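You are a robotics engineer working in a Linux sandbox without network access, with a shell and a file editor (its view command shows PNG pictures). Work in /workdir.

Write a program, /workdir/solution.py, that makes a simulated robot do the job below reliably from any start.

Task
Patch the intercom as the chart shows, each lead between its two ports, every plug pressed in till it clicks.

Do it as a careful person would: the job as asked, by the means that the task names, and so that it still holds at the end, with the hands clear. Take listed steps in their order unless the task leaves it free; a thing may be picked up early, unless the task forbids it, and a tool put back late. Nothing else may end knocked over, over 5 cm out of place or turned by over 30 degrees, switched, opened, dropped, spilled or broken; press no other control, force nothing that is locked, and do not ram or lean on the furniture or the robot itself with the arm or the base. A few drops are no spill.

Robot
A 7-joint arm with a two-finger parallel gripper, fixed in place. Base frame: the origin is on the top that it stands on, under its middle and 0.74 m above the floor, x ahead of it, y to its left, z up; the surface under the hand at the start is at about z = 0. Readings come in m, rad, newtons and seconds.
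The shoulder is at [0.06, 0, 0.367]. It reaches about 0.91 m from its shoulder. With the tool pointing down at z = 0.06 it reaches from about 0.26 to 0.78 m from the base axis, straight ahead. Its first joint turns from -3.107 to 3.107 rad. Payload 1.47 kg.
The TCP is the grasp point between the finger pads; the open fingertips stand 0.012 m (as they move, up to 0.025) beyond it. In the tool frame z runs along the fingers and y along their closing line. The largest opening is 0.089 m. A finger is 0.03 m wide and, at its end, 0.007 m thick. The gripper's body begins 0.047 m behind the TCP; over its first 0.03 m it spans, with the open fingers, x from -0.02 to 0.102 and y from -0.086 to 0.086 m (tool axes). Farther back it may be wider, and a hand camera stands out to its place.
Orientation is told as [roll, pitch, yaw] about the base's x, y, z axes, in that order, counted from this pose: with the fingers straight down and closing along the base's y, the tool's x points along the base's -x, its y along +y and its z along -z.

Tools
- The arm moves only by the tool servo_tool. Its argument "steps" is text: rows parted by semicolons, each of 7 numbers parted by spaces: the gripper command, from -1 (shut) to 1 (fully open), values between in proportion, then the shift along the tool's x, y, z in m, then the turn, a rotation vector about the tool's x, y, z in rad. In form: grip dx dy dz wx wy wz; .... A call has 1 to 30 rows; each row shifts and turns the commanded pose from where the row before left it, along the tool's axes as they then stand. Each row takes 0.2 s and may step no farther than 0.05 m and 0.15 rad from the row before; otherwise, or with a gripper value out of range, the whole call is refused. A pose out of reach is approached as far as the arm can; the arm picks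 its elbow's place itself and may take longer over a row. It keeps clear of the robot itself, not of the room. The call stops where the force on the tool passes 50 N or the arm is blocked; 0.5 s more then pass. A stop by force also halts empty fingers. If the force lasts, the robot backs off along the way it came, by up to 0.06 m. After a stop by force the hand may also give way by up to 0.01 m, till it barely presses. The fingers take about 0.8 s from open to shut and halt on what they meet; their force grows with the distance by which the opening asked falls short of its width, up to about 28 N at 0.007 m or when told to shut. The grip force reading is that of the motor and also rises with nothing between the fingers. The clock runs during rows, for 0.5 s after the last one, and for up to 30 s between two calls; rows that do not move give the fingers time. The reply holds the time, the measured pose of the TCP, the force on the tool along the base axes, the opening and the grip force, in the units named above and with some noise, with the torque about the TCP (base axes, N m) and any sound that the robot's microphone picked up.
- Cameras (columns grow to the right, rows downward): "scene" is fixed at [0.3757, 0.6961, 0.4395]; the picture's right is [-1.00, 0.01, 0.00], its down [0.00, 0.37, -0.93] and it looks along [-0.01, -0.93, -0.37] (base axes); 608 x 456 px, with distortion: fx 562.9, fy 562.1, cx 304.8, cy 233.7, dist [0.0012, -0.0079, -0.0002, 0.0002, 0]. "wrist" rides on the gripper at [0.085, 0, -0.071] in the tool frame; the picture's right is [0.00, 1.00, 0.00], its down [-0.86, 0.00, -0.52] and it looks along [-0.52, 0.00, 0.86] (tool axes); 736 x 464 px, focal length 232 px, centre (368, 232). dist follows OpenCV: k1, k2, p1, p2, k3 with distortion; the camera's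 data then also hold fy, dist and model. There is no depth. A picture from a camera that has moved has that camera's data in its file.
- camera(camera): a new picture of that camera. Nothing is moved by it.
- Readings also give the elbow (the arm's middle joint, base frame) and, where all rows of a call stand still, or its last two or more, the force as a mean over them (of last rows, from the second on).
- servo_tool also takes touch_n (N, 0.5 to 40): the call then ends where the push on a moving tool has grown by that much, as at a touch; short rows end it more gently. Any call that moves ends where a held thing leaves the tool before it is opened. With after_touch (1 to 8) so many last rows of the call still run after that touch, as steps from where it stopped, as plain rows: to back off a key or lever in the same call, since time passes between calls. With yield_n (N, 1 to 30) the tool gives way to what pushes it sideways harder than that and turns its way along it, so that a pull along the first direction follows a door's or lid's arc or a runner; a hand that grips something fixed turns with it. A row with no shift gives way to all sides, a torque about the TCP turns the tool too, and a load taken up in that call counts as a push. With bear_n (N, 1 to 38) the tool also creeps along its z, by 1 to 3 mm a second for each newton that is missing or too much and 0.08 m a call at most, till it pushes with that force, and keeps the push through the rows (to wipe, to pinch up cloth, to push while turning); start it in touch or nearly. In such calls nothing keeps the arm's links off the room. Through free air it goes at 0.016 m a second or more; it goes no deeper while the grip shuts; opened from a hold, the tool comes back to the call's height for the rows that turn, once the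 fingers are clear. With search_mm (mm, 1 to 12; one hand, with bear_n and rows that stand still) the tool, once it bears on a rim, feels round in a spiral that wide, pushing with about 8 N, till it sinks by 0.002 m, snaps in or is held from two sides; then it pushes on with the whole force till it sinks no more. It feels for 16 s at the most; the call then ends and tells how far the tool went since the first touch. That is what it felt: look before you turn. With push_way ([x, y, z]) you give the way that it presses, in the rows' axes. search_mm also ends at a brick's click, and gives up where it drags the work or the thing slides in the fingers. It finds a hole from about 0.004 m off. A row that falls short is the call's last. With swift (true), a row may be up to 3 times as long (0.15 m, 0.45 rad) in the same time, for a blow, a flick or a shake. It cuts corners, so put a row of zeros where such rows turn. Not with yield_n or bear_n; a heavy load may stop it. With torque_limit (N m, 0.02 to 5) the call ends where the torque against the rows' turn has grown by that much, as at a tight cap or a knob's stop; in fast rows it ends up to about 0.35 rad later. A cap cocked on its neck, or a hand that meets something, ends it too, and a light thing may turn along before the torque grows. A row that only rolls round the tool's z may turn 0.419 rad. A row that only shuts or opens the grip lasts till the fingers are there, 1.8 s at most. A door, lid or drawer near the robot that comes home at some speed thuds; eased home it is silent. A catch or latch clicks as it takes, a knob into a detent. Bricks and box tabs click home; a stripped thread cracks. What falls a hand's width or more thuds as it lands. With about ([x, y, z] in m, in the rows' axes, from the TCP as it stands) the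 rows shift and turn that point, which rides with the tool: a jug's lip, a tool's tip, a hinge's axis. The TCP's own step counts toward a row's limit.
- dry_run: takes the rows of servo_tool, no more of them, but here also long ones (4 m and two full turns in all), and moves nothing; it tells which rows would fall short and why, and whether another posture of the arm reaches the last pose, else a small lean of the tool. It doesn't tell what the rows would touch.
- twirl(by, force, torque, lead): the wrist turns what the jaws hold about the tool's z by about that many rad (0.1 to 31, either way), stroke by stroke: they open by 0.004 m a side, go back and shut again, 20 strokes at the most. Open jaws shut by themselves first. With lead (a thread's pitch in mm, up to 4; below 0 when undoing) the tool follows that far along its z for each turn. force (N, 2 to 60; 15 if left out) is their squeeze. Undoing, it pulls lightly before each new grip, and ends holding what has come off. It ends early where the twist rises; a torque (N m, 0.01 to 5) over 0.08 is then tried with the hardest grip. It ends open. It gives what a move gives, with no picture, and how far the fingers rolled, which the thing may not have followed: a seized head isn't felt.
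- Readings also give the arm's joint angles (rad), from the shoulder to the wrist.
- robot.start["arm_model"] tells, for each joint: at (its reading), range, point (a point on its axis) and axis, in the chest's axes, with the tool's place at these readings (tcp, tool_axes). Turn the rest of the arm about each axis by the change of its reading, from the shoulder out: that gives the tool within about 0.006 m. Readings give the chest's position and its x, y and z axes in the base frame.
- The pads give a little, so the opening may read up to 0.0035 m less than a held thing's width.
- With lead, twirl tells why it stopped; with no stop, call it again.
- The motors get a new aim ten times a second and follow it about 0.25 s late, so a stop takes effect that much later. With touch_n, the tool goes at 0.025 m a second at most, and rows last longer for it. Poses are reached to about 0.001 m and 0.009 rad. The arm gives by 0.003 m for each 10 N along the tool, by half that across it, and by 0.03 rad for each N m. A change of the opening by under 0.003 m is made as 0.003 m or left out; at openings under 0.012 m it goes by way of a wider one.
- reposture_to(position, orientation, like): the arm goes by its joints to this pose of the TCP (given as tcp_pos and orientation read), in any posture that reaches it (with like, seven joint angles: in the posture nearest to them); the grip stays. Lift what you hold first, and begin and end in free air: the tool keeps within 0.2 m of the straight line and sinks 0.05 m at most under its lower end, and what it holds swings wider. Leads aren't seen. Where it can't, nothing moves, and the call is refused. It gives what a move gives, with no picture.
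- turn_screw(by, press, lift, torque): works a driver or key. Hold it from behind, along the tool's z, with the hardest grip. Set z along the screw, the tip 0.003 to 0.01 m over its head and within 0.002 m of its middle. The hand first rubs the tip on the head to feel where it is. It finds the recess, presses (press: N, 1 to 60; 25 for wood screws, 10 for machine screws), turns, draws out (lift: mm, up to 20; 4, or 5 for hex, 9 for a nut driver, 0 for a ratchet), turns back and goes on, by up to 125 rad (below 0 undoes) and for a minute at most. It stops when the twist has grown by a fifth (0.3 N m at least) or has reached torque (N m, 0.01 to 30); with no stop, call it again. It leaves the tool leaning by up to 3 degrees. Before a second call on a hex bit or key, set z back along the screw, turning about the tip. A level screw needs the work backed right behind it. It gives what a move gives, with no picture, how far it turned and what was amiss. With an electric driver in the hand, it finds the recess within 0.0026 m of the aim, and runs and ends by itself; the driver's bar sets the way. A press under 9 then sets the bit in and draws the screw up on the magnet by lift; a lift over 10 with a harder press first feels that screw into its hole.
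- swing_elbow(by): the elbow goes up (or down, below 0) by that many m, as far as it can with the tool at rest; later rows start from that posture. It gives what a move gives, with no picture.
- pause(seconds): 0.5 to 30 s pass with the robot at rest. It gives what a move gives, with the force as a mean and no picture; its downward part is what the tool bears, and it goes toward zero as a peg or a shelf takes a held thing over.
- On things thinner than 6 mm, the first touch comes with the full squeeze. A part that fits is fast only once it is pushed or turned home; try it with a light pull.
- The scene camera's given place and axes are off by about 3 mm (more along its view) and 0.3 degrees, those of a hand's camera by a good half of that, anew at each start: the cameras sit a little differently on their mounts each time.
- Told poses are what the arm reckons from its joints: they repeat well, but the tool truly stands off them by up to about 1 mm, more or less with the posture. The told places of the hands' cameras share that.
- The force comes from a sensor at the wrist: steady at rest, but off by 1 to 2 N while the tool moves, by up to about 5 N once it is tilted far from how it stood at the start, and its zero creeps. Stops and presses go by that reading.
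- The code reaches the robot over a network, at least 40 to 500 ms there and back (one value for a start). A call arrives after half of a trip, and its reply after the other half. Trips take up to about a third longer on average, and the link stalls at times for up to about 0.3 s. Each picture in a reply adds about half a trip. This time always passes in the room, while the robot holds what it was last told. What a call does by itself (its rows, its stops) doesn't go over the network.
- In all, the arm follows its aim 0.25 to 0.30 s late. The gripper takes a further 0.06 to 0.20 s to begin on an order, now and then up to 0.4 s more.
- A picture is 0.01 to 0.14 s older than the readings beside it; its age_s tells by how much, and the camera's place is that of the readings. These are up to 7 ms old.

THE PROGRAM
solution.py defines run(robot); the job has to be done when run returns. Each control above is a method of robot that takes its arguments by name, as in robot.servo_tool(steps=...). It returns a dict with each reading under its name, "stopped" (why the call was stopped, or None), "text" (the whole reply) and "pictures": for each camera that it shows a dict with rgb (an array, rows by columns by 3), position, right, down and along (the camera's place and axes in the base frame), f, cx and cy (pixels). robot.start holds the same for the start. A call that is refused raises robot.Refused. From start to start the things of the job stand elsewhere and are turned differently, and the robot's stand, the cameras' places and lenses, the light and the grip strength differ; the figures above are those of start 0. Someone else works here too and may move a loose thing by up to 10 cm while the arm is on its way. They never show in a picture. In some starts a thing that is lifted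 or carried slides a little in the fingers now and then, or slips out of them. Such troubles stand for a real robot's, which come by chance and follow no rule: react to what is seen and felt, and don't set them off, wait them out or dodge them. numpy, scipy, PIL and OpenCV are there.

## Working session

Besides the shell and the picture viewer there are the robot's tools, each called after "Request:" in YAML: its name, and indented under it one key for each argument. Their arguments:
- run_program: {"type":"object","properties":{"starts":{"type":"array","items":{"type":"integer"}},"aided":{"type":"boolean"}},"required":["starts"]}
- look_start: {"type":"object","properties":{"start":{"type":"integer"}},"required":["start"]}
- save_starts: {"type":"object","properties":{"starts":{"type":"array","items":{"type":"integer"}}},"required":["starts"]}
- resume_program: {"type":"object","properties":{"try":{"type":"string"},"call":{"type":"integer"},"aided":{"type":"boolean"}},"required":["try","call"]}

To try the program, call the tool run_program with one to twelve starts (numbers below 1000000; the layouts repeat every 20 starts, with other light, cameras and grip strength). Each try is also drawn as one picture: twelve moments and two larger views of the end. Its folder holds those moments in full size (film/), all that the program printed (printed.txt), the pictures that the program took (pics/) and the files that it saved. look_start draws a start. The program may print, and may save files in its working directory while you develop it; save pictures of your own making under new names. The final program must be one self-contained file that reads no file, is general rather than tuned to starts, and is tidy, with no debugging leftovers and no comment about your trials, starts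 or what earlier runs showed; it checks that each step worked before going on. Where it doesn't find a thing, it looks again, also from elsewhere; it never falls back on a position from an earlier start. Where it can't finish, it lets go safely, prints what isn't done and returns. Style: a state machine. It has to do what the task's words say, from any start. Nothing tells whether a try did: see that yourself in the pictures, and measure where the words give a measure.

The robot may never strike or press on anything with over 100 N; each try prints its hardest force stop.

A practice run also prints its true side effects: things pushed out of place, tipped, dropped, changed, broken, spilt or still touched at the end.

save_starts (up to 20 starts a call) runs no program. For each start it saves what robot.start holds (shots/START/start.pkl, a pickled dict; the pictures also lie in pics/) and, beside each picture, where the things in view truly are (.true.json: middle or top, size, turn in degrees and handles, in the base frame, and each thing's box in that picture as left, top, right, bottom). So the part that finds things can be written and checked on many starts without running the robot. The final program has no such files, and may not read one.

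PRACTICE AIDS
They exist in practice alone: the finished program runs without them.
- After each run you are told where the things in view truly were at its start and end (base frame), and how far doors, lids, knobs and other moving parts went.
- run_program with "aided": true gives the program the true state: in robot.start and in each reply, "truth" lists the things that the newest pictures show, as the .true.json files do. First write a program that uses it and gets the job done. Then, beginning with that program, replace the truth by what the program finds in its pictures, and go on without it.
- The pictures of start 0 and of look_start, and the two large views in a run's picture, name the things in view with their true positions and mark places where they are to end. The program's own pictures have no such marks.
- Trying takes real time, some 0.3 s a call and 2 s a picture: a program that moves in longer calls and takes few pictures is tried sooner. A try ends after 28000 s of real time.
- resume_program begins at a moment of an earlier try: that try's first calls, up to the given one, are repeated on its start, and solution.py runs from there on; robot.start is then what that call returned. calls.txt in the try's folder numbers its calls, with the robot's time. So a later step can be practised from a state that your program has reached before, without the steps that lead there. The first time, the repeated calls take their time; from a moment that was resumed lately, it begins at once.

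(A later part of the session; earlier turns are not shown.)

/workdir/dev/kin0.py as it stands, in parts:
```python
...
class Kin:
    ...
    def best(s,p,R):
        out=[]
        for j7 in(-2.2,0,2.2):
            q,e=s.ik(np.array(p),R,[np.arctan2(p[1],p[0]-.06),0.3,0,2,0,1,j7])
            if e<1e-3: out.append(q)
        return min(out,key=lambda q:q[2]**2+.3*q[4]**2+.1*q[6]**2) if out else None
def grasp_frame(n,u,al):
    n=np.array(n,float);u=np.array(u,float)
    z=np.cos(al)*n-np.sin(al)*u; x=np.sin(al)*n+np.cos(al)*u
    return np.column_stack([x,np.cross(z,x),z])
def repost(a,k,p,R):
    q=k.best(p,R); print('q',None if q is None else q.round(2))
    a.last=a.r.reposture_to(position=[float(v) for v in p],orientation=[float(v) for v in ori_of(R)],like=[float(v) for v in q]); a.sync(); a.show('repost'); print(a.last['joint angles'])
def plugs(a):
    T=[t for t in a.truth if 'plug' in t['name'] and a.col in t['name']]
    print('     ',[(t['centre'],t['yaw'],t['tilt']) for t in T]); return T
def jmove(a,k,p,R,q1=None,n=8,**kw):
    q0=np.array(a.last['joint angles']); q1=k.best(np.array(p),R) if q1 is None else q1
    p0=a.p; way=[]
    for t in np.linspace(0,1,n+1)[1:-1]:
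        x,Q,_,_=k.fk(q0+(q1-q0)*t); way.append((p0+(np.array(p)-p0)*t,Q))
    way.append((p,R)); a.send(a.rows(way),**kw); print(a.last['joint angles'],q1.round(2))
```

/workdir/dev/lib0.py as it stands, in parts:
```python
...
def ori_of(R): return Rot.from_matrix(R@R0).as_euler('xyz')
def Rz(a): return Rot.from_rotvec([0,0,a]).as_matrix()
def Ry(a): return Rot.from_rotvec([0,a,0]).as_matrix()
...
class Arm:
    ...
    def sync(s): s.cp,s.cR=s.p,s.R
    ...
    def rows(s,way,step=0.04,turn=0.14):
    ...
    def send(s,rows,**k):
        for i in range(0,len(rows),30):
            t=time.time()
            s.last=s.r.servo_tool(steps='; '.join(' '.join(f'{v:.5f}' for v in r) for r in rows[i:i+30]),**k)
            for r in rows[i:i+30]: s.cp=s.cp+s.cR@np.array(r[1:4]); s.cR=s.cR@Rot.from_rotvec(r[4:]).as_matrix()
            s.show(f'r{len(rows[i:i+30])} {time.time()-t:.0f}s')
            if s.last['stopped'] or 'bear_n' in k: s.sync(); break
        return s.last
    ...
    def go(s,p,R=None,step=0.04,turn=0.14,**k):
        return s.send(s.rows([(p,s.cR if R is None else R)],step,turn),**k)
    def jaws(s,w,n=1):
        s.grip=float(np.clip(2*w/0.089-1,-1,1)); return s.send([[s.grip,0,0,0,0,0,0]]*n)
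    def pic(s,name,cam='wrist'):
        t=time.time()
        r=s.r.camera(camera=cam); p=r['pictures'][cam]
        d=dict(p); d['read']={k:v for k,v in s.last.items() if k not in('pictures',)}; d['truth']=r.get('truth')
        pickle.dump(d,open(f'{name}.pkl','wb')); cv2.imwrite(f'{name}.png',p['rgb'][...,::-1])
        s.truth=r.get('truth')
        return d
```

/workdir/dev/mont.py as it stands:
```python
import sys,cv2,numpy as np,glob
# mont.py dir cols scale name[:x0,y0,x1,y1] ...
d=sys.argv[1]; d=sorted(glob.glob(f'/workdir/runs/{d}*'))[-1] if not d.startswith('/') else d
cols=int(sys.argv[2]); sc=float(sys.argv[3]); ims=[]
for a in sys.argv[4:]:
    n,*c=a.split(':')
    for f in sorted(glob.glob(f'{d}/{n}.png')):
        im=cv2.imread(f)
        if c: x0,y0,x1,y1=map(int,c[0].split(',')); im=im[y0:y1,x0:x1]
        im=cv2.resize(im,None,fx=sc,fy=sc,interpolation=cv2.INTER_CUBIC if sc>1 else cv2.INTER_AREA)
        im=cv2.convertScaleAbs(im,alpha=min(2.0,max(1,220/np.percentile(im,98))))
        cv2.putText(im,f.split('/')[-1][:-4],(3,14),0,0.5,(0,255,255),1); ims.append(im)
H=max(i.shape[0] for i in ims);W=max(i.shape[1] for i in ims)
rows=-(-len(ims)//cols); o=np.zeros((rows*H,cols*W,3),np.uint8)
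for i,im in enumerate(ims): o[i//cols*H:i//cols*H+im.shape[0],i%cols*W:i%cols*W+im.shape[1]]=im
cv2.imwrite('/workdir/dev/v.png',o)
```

Request:
resume_program:
  try: "006_start4"
  call: 29
  aided: true

```text
start 4: the program ran to its end; ended at 60 s after 17 calls; force stops 0; side effects: ic blue lead a is still touched; picture: runs/008_start4/film.png
truly, at the start (base frame, m): red patch lead middle [0.437, 0.109, 0.003]; red plug middle [0.332, 0.159, 0.007], turned -105.0 degrees; red plug middle [0.321, 0.118, 0.007], turned -105.0 degrees; blue patch lead middle [0.438, -0.399, 0.003]; blue plug middle [0.32, -0.407, 0.007], turned -57.0 degrees; blue plug middle [0.343, -0.442, 0.007], turned -57.0 degrees; yellow patch lead middle [0.338, 0.049, 0.003]; yellow plug middle [0.223, 0.067, 0.007], turned -89.0 degrees; yellow plug middle [0.224, 0.025, 0.007], turned -89.0 degrees; green patch lead middle [0.267, -0.588, 0.003]; green plug middle [0.178, -0.513, 0.007], turned -119.0 degrees; green plug middle [0.157, -0.55, 0.007], turned -119.0 degrees; orange patch lead middle [0.487, 0.282, 0.003]; orange plug middle [0.37, 0.284, 0.007], turned -81.0 degrees; orange plug middle [0.377, 0.243, 0.007], turned -81.0 degrees; patch chart middle [0.602, -0.238, 0.133], turned -86.0 degrees
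truly, at the end (base frame, m): red patch lead middle [0.437, 0.109, 0.003]; red plug middle [0.332, 0.159, 0.007], turned -105.0 degrees; red plug middle [0.321, 0.118, 0.007], turned -105.0 degrees; blue patch lead middle [0.366, -0.344, 0.116]; blue plug middle [0.259, -0.301, 0.074], turned -91.0 degrees; blue plug middle [0.314, -0.338, 0.019], turned -88.0 degrees; yellow patch lead middle [0.338, 0.049, 0.003]; yellow plug middle [0.223, 0.067, 0.007], turned -89.0 degrees; yellow plug middle [0.224, 0.025, 0.007], turned -89.0 degrees; green patch lead middle [0.267, -0.588, 0.003]; green plug middle [0.178, -0.513, 0.007], turned -119.0 degrees; green plug middle [0.157, -0.55, 0.007], turned -119.0 degrees; orange patch lead middle [0.487, 0.282, 0.003]; orange plug middle [0.37, 0.284, 0.007], turned -81.0 degrees; orange plug middle [0.377, 0.243, 0.007], turned -81.0 degrees; patch chart middle [0.602, -0.238, 0.133], turned -86.0 degrees
r7 5s t 41.6 p [0.3646, -0.3531, 0.0736] e [-0.4 -0.3 -0.2] o [-0.004, 0.791, 1.574] F [0.1, 0.2, -0.2] w 0.0159  
r8 5s t 44.1 p [0.3637, -0.3392, 0.0789] e [-1.3 -9.3  1.8] o [-0.012, 0.812, 1.558] F [2.2, -16.0, -2.4] w 0.0159  
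      [([0.365, -0.352, 0.065], 180.0, 41), ([0.313, -0.363, 0.01], -154.0, 75)]
r4 4s t 46.4 p [0.3634, -0.3397, 0.0841] e [-1.6 -9.3  1.3] o [-0.011, 0.55, 1.561] F [0.8, -15.5, -2.3] w 0.0159  
      [([0.364, -0.352, 0.066], 180.0, 41), ([0.313, -0.363, 0.01], -154.0, 75)]
r4 3s t 48.6 p [0.3637, -0.3409, 0.0889] e [-1.3 -8.9  2.1] o [-0.004, 0.288, 1.558] F [-1.3, -13.4, 0.7] w 0.0159  
      [([0.364, -0.352, 0.066], 180.0, 39), ([0.313, -0.363, 0.01], -154.0, 75)]
r4 4s t 51.0 p [0.3644, -0.3426, 0.093] e [-0.6 -9.   4.1] o [-0.001, 0.026, 1.562] F [-2.1, -11.7, 1.5] w 0.0159  
      [([0.365, -0.351, 0.067], 180.0, 36), ([0.313, -0.363, 0.01], -154.0, 75)]
r1 3s t 52.6 p [0.3648, -0.34, 0.0938] e [-0.2 -8.5  4.5] o [-0.001, 0.026, 1.564] F [-1.4, -11.2, 2.5] w 0.0159  
      [([0.365, -0.349, 0.068], 180.0, 30), ([0.313, -0.363, 0.01], -154.0, 75)]
r2 3s t 55.1 p [0.3649, -0.3482, 0.1289] e [-0.1 -0.7 -0.4] o [0.002, 0.002, 1.571] F [-0.3, -0.2, 0.0] w 0.0159  
      [([0.365, -0.357, 0.104], -180.0, 31), ([0.312, -0.362, 0.012], -154.0, 67)]
r12 6s t 59.0 p [0.25, -0.3004, 0.1004] e [ 0.  -0.4  0.4] o [0.0, 0.003, 3.142] F [-0.1, 0.1, -0.2] w 0.0159  
      [([0.259, -0.301, 0.074], -91.0, 31), ([0.314, -0.338, 0.019], -88.0, 46)]
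```

```bash
cd /workdir; tail -1 runs/008*/calls.txt; cd dev;  python3 mont.py 008 4 1 ds:200,100,600,400 d9s:150,100,550,400 d8:168,124,568,424 d9:168,124,568,424
```

```text
46 59.8 s camera
```

View /workdir/dev/v.png

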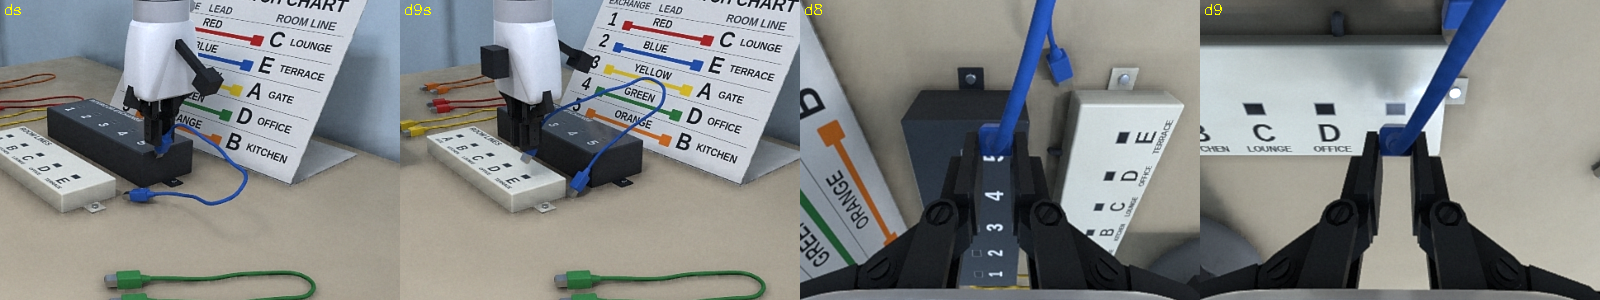

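```bash
cd /workdir; cat > dev/exp5.py <<'E'
Z=np.array([0,0,1.])
def down(yaw): return grasp_frame([np.cos(yaw),np.sin(yaw),0],Z,np.pi/2)
def held(a,tag):
    a.pic(tag); T=plugs(a); t=min(T,key=lambda t:np.linalg.norm(np.array(t['centre'])-a.p))
    y=np.radians(t['yaw']-90); ti=np.radians(t['tilt']); n=np.array([np.cos(y)*np.sin(ti),np.sin(y)*np.sin(ti),-np.cos(ti)])
    c=a.R.T@(np.array(t['centre'])-a.p); n=a.R.T@n; al=np.arctan2(n[0],n[2]); print('      in hand',(c*1000).round(1),round(np.degrees(al),1)); return c,al
def pick(a,k,c,ang,al,s1):
    n=np.array([np.cos(ang),np.sin(ang),0]); R=grasp_frame(n,Z,al)
    c1=np.array(c)+n*(0.0105+s1); c1[2]=0.001
    tcp=c1+0.015*R[:,0]-0.025*R[:,2]
    repost(a,k,tcp+[0,0,0.15],R); a.grip=2*0.036/0.089-1
    a.send(a.rows([(tcp+[0,0,0.01],R)])+[[a.grip,*(R.T@[0,0,-0.005]),0,0,0]]*2); a.jaws(0)
    return tcp,R
def pivot(a,W,Y):
    Rw=down(0)
    c,al=held(a,'p0')
    for i in range(6):
        tip=c+0.0245*np.array([np.sin(al),0,np.cos(al)])+0.004*np.array([np.cos(al),0,-np.sin(al)])
        z=0.055-0.009+tip[2]
        if i==0: a.send(a.rows([([W-tip[0]-0.01,Y,z+0.03],Rw),([W-tip[0]-0.005,Y,z],Rw)]))
        da=min(al-0.05,0.3)
        a.go([W-tip[0]+0.03*(np.sin(al)-np.sin(al-da))+0.005,Y,z+0.03*(np.cos(al-da)-np.cos(al))],Rw,step=0.003)
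        c,al=held(a,f'p{i+1}')
        if al<0.2: break
    a.send(a.rows([(a.cp+[-0.012,0,0.0],a.cR),(a.cp+[-0.012,0,0.04],a.cR)]))
def run(robot):
    a=Arm(robot); k=Kin(robot.start); a.col='blue'
    tcp,R=pick(a,k,[0.32,-0.407,0.007],np.radians(-147),np.radians(50),-0.018)
    a.go(tcp+[0,0,0.10],R); held(a,'h0')
    jmove(a,k,[0.30,-0.325,0.15],down(0)); a.pic('s0','scene')
    pivot(a,0.3405,-0.325)
    c,al=held(a,'h1'); a.pic('s1','scene')
    R=Ry(al)@down(0); tip=c+0.0245*np.array([np.sin(al),0,np.cos(al)]); tip[1]=0
    P=np.array([0.389,-0.1507,0.055])
    a.send(a.rows([(a.cp+[0,0,0.04],R),(P+[0,0,0.08]-R@tip,R),(P+[0,0,0.02]-R@tip,R)])); held(a,'h2'); a.pic('s2','scene')
E
cat dev/lib0.py dev/kin0.py dev/exp5.py > solution.py
```

```text
(no output)
```

Request:
run_program:
  starts: [4]
  aided: true

```text
start 4: the program ran to its end; ended at 35 s after 27 calls; force stops 0; side effects: ic blue lead a is still touched; picture: runs/009_start4/film.png
truly, at the start (base frame, m): red patch lead middle [0.437, 0.109, 0.003]; red plug middle [0.332, 0.159, 0.007], turned -105.0 degrees; red plug middle [0.321, 0.118, 0.007], turned -105.0 degrees; blue patch lead middle [0.438, -0.399, 0.003]; blue plug middle [0.32, -0.407, 0.007], turned -57.0 degrees; blue plug middle [0.343, -0.442, 0.007], turned -57.0 degrees; yellow patch lead middle [0.338, 0.049, 0.003]; yellow plug middle [0.223, 0.067, 0.007], turned -89.0 degrees; yellow plug middle [0.224, 0.025, 0.007], turned -89.0 degrees; green patch lead middle [0.267, -0.588, 0.003]; green plug middle [0.178, -0.513, 0.007], turned -119.0 degrees; green plug middle [0.157, -0.55, 0.007], turned -119.0 degrees; orange patch lead middle [0.487, 0.282, 0.003]; orange plug middle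 [0.37, 0.284, 0.007], turned -81.0 degrees; orange plug middle [0.377, 0.243, 0.007], turned -81.0 degrees; patch chart middle [0.602, -0.238, 0.133], turned -86.0 degrees
truly, at the end (base frame, m): red patch lead middle [0.437, 0.109, 0.003]; red plug middle [0.332, 0.159, 0.007], turned -105.0 degrees; red plug middle [0.321, 0.118, 0.007], turned -105.0 degrees; blue patch lead middle [0.39, -0.141, 0.079]; blue plug middle [0.388, -0.15, 0.099], turned 90.0 degrees; blue plug middle [0.306, -0.238, 0.017], turned -14.0 degrees; yellow patch lead middle [0.338, 0.049, 0.003]; yellow plug middle [0.223, 0.067, 0.007], turned -89.0 degrees; yellow plug middle [0.224, 0.025, 0.007], turned -89.0 degrees; green patch lead middle [0.267, -0.588, 0.003]; green plug middle [0.178, -0.513, 0.007], turned -119.0 degrees; green plug middle [0.157, -0.55, 0.007], turned -119.0 degrees; orange patch lead middle [0.487, 0.282, 0.003]; orange plug middle [0.37, 0.284, 0.007], turned -81.0 degrees; orange plug middle [0.377, 0.243, 0.007], turned -81.0 degrees; patch chart middle [0.602, -0.238, 0.133], turned -86.0 degrees
3996, 0.129] e [-0.3  0.8 -0.8] o [-0.001, 0.703, 0.576] F [0.2, 0.1, -1.3] w 0.0159  
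      [([0.321, -0.407, 0.107], -57.0, 91), ([0.34, -0.441, 0.007], -44.0, 90)]
      in hand [-5.5 -1.4 24.2] 50.7
r24 10s t 13.5 p [0.2997, -0.3244, 0.1501] e [-0.3  0.6  0.1] o [0.007, -0.002, -3.141] F [-0.6, 0.2, -0.3] w 0.0159  
[-1.293, 0.122, 0.351, 2.492, -0.094, 0.531, -0.864] [-0.94  0.12  0.    2.49 -0.    0.54 -0.94]
      [([0.294, -0.326, 0.125], 89.0, 51), ([0.329, -0.427, 0.015], 16.0, 60)]
      in hand [-5.7  1.4 25.1] 51.1
r2 2s t 16.1 p [0.3198, -0.3245, 0.0831] e [ 0.2  0.5 -0.3] o [0.005, -0.002, 3.14] F [0.1, 0.0, -0.1] w 0.0159  
r6 3s t 18.2 p [0.327, -0.325, 0.0859] e [-9.2  0.  -3.6] o [-0.004, -0.028, 3.135] F [-13.9, -0.6, -0.3] w 0.0159  
      [([0.321, -0.325, 0.061], 90.0, 48), ([0.327, -0.424, 0.014], 14.0, 62)]
      in hand [-5.3  0.1 25.1] 49.6
r1 1s t 20.1 p [0.3273, -0.325, 0.0863] e [-9.   0.  -3.5] o [-0.004, -0.028, 3.135] F [-13.9, -0.3, -0.2] w 0.0159  
      [([0.321, -0.325, 0.062], 90.0, 48), ([0.327, -0.424, 0.014], 14.0, 62)]
      in hand [-5.6  0.1 24.5] 49.6
r1 1s t 21.7 p [0.3276, -0.3248, 0.0864] e [-9.   0.2 -2.8] o [-0.004, -0.029, 3.135] F [-14.7, 0.2, 1.6] w 0.0159  
      [([0.321, -0.325, 0.062], 90.0, 47), ([0.327, -0.424, 0.014], 14.0, 62)]
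      in hand [-5.9  0.3 24.6] 48.7
r1 1s t 23.4 p [0.3276, -0.3248, 0.0862] e [-9.6  0.2 -3.3] o [-0.004, -0.029, 3.135] F [-14.6, 0.1, 1.3] w 0.0159  
      [([0.321, -0.325, 0.061], 90.0, 47), ([0.327, -0.424, 0.014], 14.0, 62)]
      in hand [-5.9  0.3 25.4] 48.7
r1 1s t 25.1 p [0.3285, -0.3248, 0.0871] e [-8.7  0.2 -3.2] o [-0.002, -0.028, 3.133] F [-14.4, -0.5, 0.7] w 0.0159  
      [([0.322, -0.325, 0.062], 90.0, 45), ([0.327, -0.424, 0.014], 14.0, 62)]
      in hand [-5.8  0.3 25.3] 46.6
r1 2s t 26.9 p [0.3293, -0.3246, 0.088] e [-8.5  0.4 -2.7] o [-0.004, -0.028, 3.135] F [-13.7, 0.4, 0.7] w 0.0159  
      [([0.322, -0.325, 0.063], 90.0, 43), ([0.327, -0.424, 0.014], 14.0, 62)]
      in hand [-6.6  0.5 25.2] 44.6
r3 3s t 28.9 p [0.3257, -0.3248, 0.13] e [-0.1  0.2 -0.7] o [0.003, -0.002, -3.142] F [-0.5, 0.2, 0.0] w 0.0159  
      [([0.32, -0.325, 0.105], 90.0, 44), ([0.328, -0.424, 0.014], 14.0, 62)]
      in hand [-5.6  0.1 25. ] 44.1
r13 5s t 33.8 p [0.4106, -0.1497, 0.1121] e [ 0.1  1.  -1.4] o [0.007, -0.771, 3.14] F [-0.1, -0.2, -0.8] w 0.0159  
      [([0.388, -0.15, 0.099], 90.0, 0), ([0.306, -0.238, 0.017], -14.0, 52)]
      in hand [-7.1  0.2 25.1] 44.2
```

```bash
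cd /workdir; tail -1 runs/009*/calls.txt; head -14 runs/009*/printed.txt | cut -c1-150 | grep -v '^r'; cd dev;  python3 mont.py 009 3 1 s0:100,100,600,400 s1:100,100,600,400 s2:100,100,600,400 p0:118,124,618,424 h1:118,124,618,424 h2:118,124,618,424
```

```text
27 34.7 s camera
q [-0.63  0.42 -0.08  2.02 -0.74  1.07  2.34]
[-0.604, 0.417, -0.12, 2.025, -0.723, 1.058, 2.328]
      [([0.321, -0.407, 0.107], -57.0, 91), ([0.34, -0.441, 0.007], -44.0, 90)]
      in hand [-5.5 -1.4 24.2] 50.7
[-1.293, 0.122, 0.351, 2.492, -0.094, 0.531, -0.864] [-0.94  0.12  0.    2.49 -0.    0.54 -0.94]
      [([0.294, -0.326, 0.125], 89.0, 51), ([0.329, -0.427, 0.015], 16.0, 60)]
      in hand [-5.7  1.4 25.1] 51.1
```

View /workdir/dev/v.png

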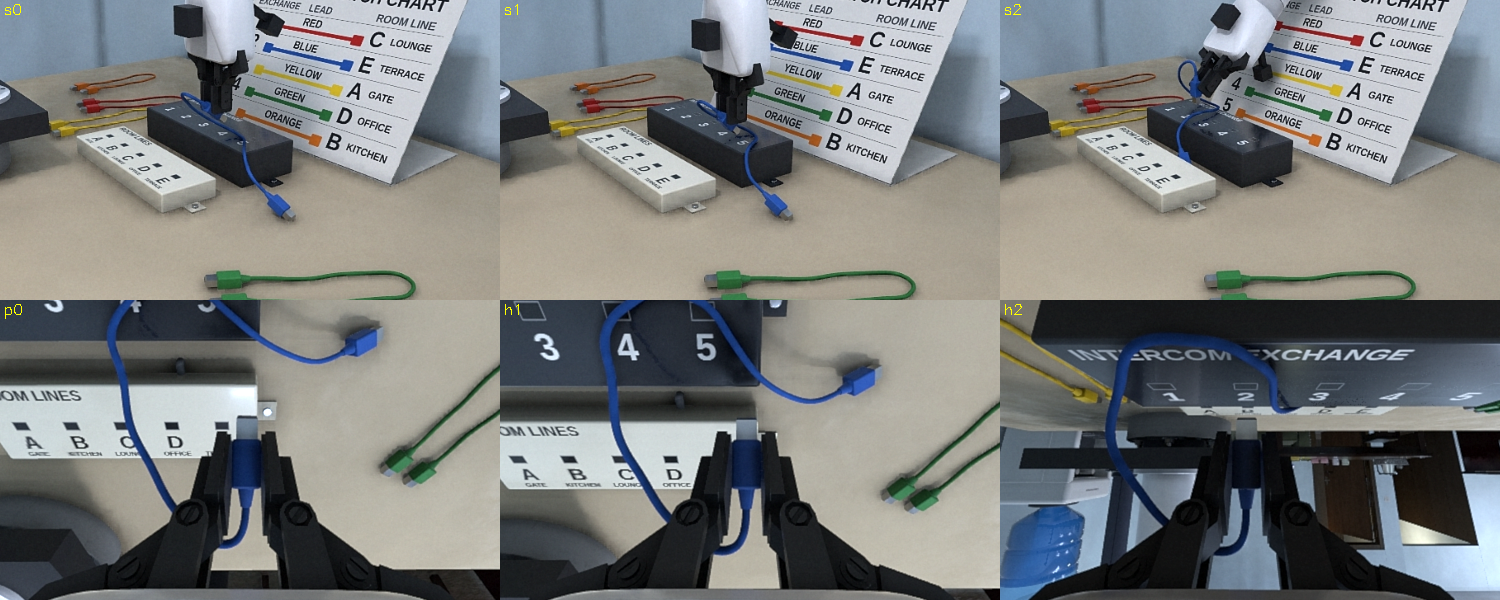

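```bash
cd /workdir; sed -n 8,12p runs/009*/calls.txt; python3 - <<'E'
s=open('dev/exp5.py').read()
s=s[:s.index('def pivot')]
s+='''
def pivot(a,W,Y,goal=0.05):
    Rw=down(0)
    c,al=held(a,'p0')
    c=c[[0,2]]; nn=lambda al:np.array([np.sin(al),np.cos(al)]); uu=lambda al:np.array([np.cos(al),-np.sin(al)])
    Pv=c-0.0085*nn(al)+0.003*uu(al)
    K=lambda b:Pv+0.033*nn(b)+0.001*uu(b)
    at=lambda b,pre:(np.array([W-K(b)[0]+pre,Y,0.055-0.009+K(b)[1]]),Rw)
    p,_=at(al,-0.006)
    a.send(a.rows([(p+[-0.005,0,0.03],Rw),(p,Rw)]))
    a.send(a.rows([at(b,0.0048/np.cos(b)) for b in np.linspace(al,goal,8)],step=0.003))
    c,al=held(a,'p1')
    a.send(a.rows([(a.cp+[-0.015,0,0.0],a.cR),(a.cp+[-0.015,0,0.04],a.cR)]))
def run(robot):
    a=Arm(robot); k=Kin(robot.start); a.col='blue'
    pivot(a,0.3405,-0.325)
    c,al=held(a,'h1'); a.pic('s1','scene')
    R=Ry(al)@down(0); tip=c+0.0245*np.array([np.sin(al),0,np.cos(al)]); tip[1]=0
    P=np.array([0.389,-0.1507,0.055])
    a.send(a.rows([(a.cp+[0,0,0.04],R),(P+[0,0,0.08]-R@tip,R),(P+[0,0,0.02]-R@tip,R)])); held(a,'h2'); a.pic('s2','scene')
    a.go(P+[0,0,0.003]-R@tip,R,step=0.005)
    a.go(P+[0,0,-0.016]-R@tip,R,step=0.002,touch_n=4); held(a,'h3')
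    a.send([[-1,0,0,0,0,0,0]]*3,bear_n=25,search_mm=4); print(a.last['text'][:400]); held(a,'h4')
'''
open('dev/exp6.py','w').write(s)
E
cat dev/lib0.py dev/kin0.py dev/exp6.py > solution.py
```

```text
8 14.6 s camera
9 16.1 s servo_tool
10 18.2 s servo_tool
11 18.7 s camera
12 20.1 s servo_tool
```

Request:
resume_program:
  try: "009_start4"
  call: 7
  aided: true

```text
start 4: the program ran to its end; ended at 37 s after 15 calls; force stops 0; side effects: ic blue lead a is still touched; picture: runs/010_start4/film.png
truly, at the start (base frame, m): red patch lead middle [0.437, 0.109, 0.003]; red plug middle [0.332, 0.159, 0.007], turned -105.0 degrees; red plug middle [0.321, 0.118, 0.007], turned -105.0 degrees; blue patch lead middle [0.438, -0.399, 0.003]; blue plug middle [0.32, -0.407, 0.007], turned -57.0 degrees; blue plug middle [0.343, -0.442, 0.007], turned -57.0 degrees; yellow patch lead middle [0.338, 0.049, 0.003]; yellow plug middle [0.223, 0.067, 0.007], turned -89.0 degrees; yellow plug middle [0.224, 0.025, 0.007], turned -89.0 degrees; green patch lead middle [0.267, -0.588, 0.003]; green plug middle [0.178, -0.513, 0.007], turned -119.0 degrees; green plug middle [0.157, -0.55, 0.007], turned -119.0 degrees; orange patch lead middle [0.487, 0.282, 0.003]; orange plug middle [0.37, 0.284, 0.007], turned -81.0 degrees; orange plug middle [0.377, 0.243, 0.007], turned -81.0 degrees; patch chart middle [0.602, -0.238, 0.133], turned -86.0 degrees
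truly, at the end (base frame, m): red patch lead middle [0.437, 0.109, 0.003]; red plug middle [0.332, 0.159, 0.007], turned -105.0 degrees; red plug middle [0.321, 0.118, 0.007], turned -105.0 degrees; blue patch lead middle [0.383, -0.176, 0.067]; blue plug middle [0.39, -0.15, 0.067], turned 89.0 degrees; blue plug middle [0.305, -0.302, 0.015], turned -4.0 degrees; yellow patch lead middle [0.338, 0.049, 0.003]; yellow plug middle [0.223, 0.067, 0.007], turned -89.0 degrees; yellow plug middle [0.224, 0.025, 0.007], turned -89.0 degrees; green patch lead middle [0.267, -0.588, 0.003]; green plug middle [0.178, -0.513, 0.007], turned -119.0 degrees; green plug middle [0.157, -0.55, 0.007], turned -119.0 degrees; orange patch lead middle [0.487, 0.282, 0.003]; orange plug middle [0.37, 0.284, 0.007], turned -81.0 degrees; orange plug middle [0.377, 0.243, 0.007], turned -81.0 degrees; patch chart middle [0.602, -0.238, 0.133], turned -86.0 degrees
      [([0.294, -0.326, 0.125], 89.0, 51), ([0.329, -0.427, 0.015], 16.0, 60)]
      in hand [-5.9  1.3 24.9] 51.1
r2 3s t 16.1 p [0.3191, -0.3254, 0.0825] e [ 0.2 -0.4 -0.7] o [-0.005, -0.003, 3.141] F [0.0, 0.2, 0.2] w 0.0159  
r19 7s t 20.8 p [0.3486, -0.3252, 0.0943] e [-4.7 -0.2 -1.9] o [-0.007, -0.016, 3.14] F [-7.3, -0.2, 1.0] w 0.0159  
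      [([0.336, -0.326, 0.069], 90.0, 2), ([0.328, -0.423, 0.014], 12.0, 62)]
      in hand [-12.2   1.   25.5] 2.9
r3 2s t 23.0 p [0.3379, -0.3251, 0.1359] e [-0.4 -0.1 -0.3] o [-0.005, 0.0, -3.139] F [-0.2, 0.3, 0.1] w 0.0159  
      [([0.325, -0.326, 0.11], 90.0, 2), ([0.328, -0.423, 0.014], 12.0, 63)]
      in hand [-12.9   1.   25.9] 2.0
r9 5s t 27.0 p [0.4017, -0.1494, 0.1245] e [-1.1  1.3 -0.4] o [-0.002, -0.035, -3.138] F [-0.5, 0.0, -0.2] w 0.0159  
      [([0.389, -0.15, 0.099], 90.0, 1), ([0.305, -0.303, 0.015], -4.0, 61)]
      in hand [-11.8   0.6  25.9] 3.0
r4 3s t 29.9 p [0.402, -0.1506, 0.1083] e [-0.8  0.1  0.4] o [-0.002, -0.035, -3.138] F [-0.4, 0.3, 0.4] w 0.0159  
r10 2s t 31.9 p [0.4026, -0.1496, 0.1015] e [-0.2  1.1 12.6] o [-0.002, -0.035, -3.14] F [0.2, 0.3, 0.8] w 0.0159 stopped in row 6: the force on the tool changed by as much as was aske 
      [([0.389, -0.15, 0.076], 90.0, 2), ([0.305, -0.303, 0.015], -4.0, 61)]
      in hand [-12.7   0.4  26. ] 4.0
r3 7s t 36.1 p [0.4046, -0.15, 0.0909] e [  2.   -0.4 -10.6] o [-0.005, -0.084, 3.129] F [-1.0, 0.3, 0.9] w 0.0159 stopped in row 3: it sank and bears again, or is held from two sides;  {'the tool went since the first touch': [0.0018, -0.0001, -0.0093], 'heard': 'snap'}
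time: 36.1
tcp_pos: [0.4046, -0.15, 0.0909]
orientation: [-0.005, -0.084, 3.129]
wrist_force: [-1.0, 0.3, 0.9]
mean force: [-0.82, 1.62, 11.68]
torque: [-0.04, -0.08, 0.01]
gripper_width: 0.0159
finger_force: 27.6
joint angles: [-0.953, 0.307, 0.501, 2.506, -0.396, 0.475, -0.089]
elbow: [0.157, -0.0932, 0.632]
joints allow a turn about the tool's z of: [4.189, -3.491]
the tool went since the first
      [([0.39, -0.15, 0.067], 89.0, 0), ([0.305, -0.302, 0.015], -4.0, 61)]
      in hand [-12.5   0.3  25. ] 4.8
```

```bash
cd /workdir; tail -1 runs/010*/calls.txt; head -12 runs/010*/printed.txt | cut -c1-150; cd dev;  python3 mont.py 010 3 1 s2:100,100,600,400 h2:118,124,618,424 h4:118,124,618,424
```

```text
22 36.4 s camera
      [([0.294, -0.326, 0.125], 89.0, 51), ([0.329, -0.427, 0.015], 16.0, 60)]
      in hand [-5.9  1.3 24.9] 51.1
r2 3s t 16.1 p [0.3191, -0.3254, 0.0825] e [ 0.2 -0.4 -0.7] o [-0.005, -0.003, 3.141] F [0.0, 0.2, 0.2] w 0.0159  
r19 7s t 20.8 p [0.3486, -0.3252, 0.0943] e [-4.7 -0.2 -1.9] o [-0.007, -0.016, 3.14] F [-7.3, -0.2, 1.0] w 0.0159  
      [([0.336, -0.326, 0.069], 90.0, 2), ([0.328, -0.423, 0.014], 12.0, 62)]
      in hand [-12.2   1.   25.5] 2.9
r3 2s t 23.0 p [0.3379, -0.3251, 0.1359] e [-0.4 -0.1 -0.3] o [-0.005, 0.0, -3.139] F [-0.2, 0.3, 0.1] w 0.0159  
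      [([0.325, -0.326, 0.11], 90.0, 2), ([0.328, -0.423, 0.014], 12.0, 63)]
      in hand [-12.9   1.   25.9] 2.0
r9 5s t 27.0 p [0.4017, -0.1494, 0.1245] e [-1.1  1.3 -0.4] o [-0.002, -0.035, -3.138] F [-0.5, 0.0, -0.2] w 0.0159  
      [([0.389, -0.15, 0.099], 90.0, 1), ([0.305, -0.303, 0.015], -4.0, 61)]
      in hand [-11.8   0.6  25.9] 3.0
```

View /workdir/dev/v.png

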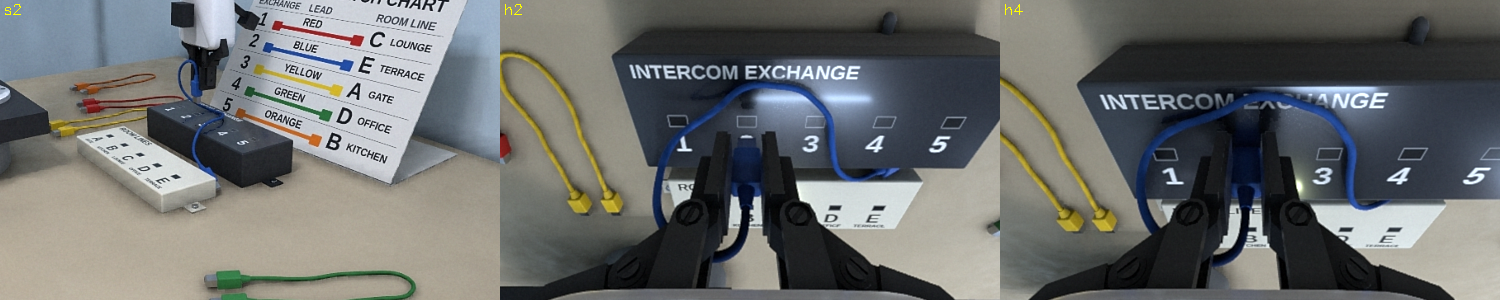

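```bash
cd /workdir
cat > dev/exp7.py <<'E'
Z=np.array([0,0,1.])
def down(yaw): return grasp_frame([np.cos(yaw),np.sin(yaw),0],Z,np.pi/2)
def run(robot):
    a=Arm(robot); k=Kin(robot.start); a.show=lambda *x:None
    a.go([*a.p[:2],0.37])
    bs=np.radians([-66,-22,22,66]); 
    if a.p[1]>0: bs=bs[::-1]
    for i,b in enumerate(bs):
        R=Rz(b)@Ry(-0.35)@down(0); p=[0.06+0.40*np.cos(b),0.40*np.sin(b),0.36]
        q=k.best(np.array(p),R)
        a.last=robot.reposture_to(position=[float(v) for v in p],orientation=[float(v) for v in ori_of(R)],like=[float(v) for v in q]); a.sync()
        a.pic(f'o{i}')
    print(a.last['time'])
E
cat dev/lib0.py dev/kin0.py dev/exp7.py > solution.py
```

```text
(no output)
```

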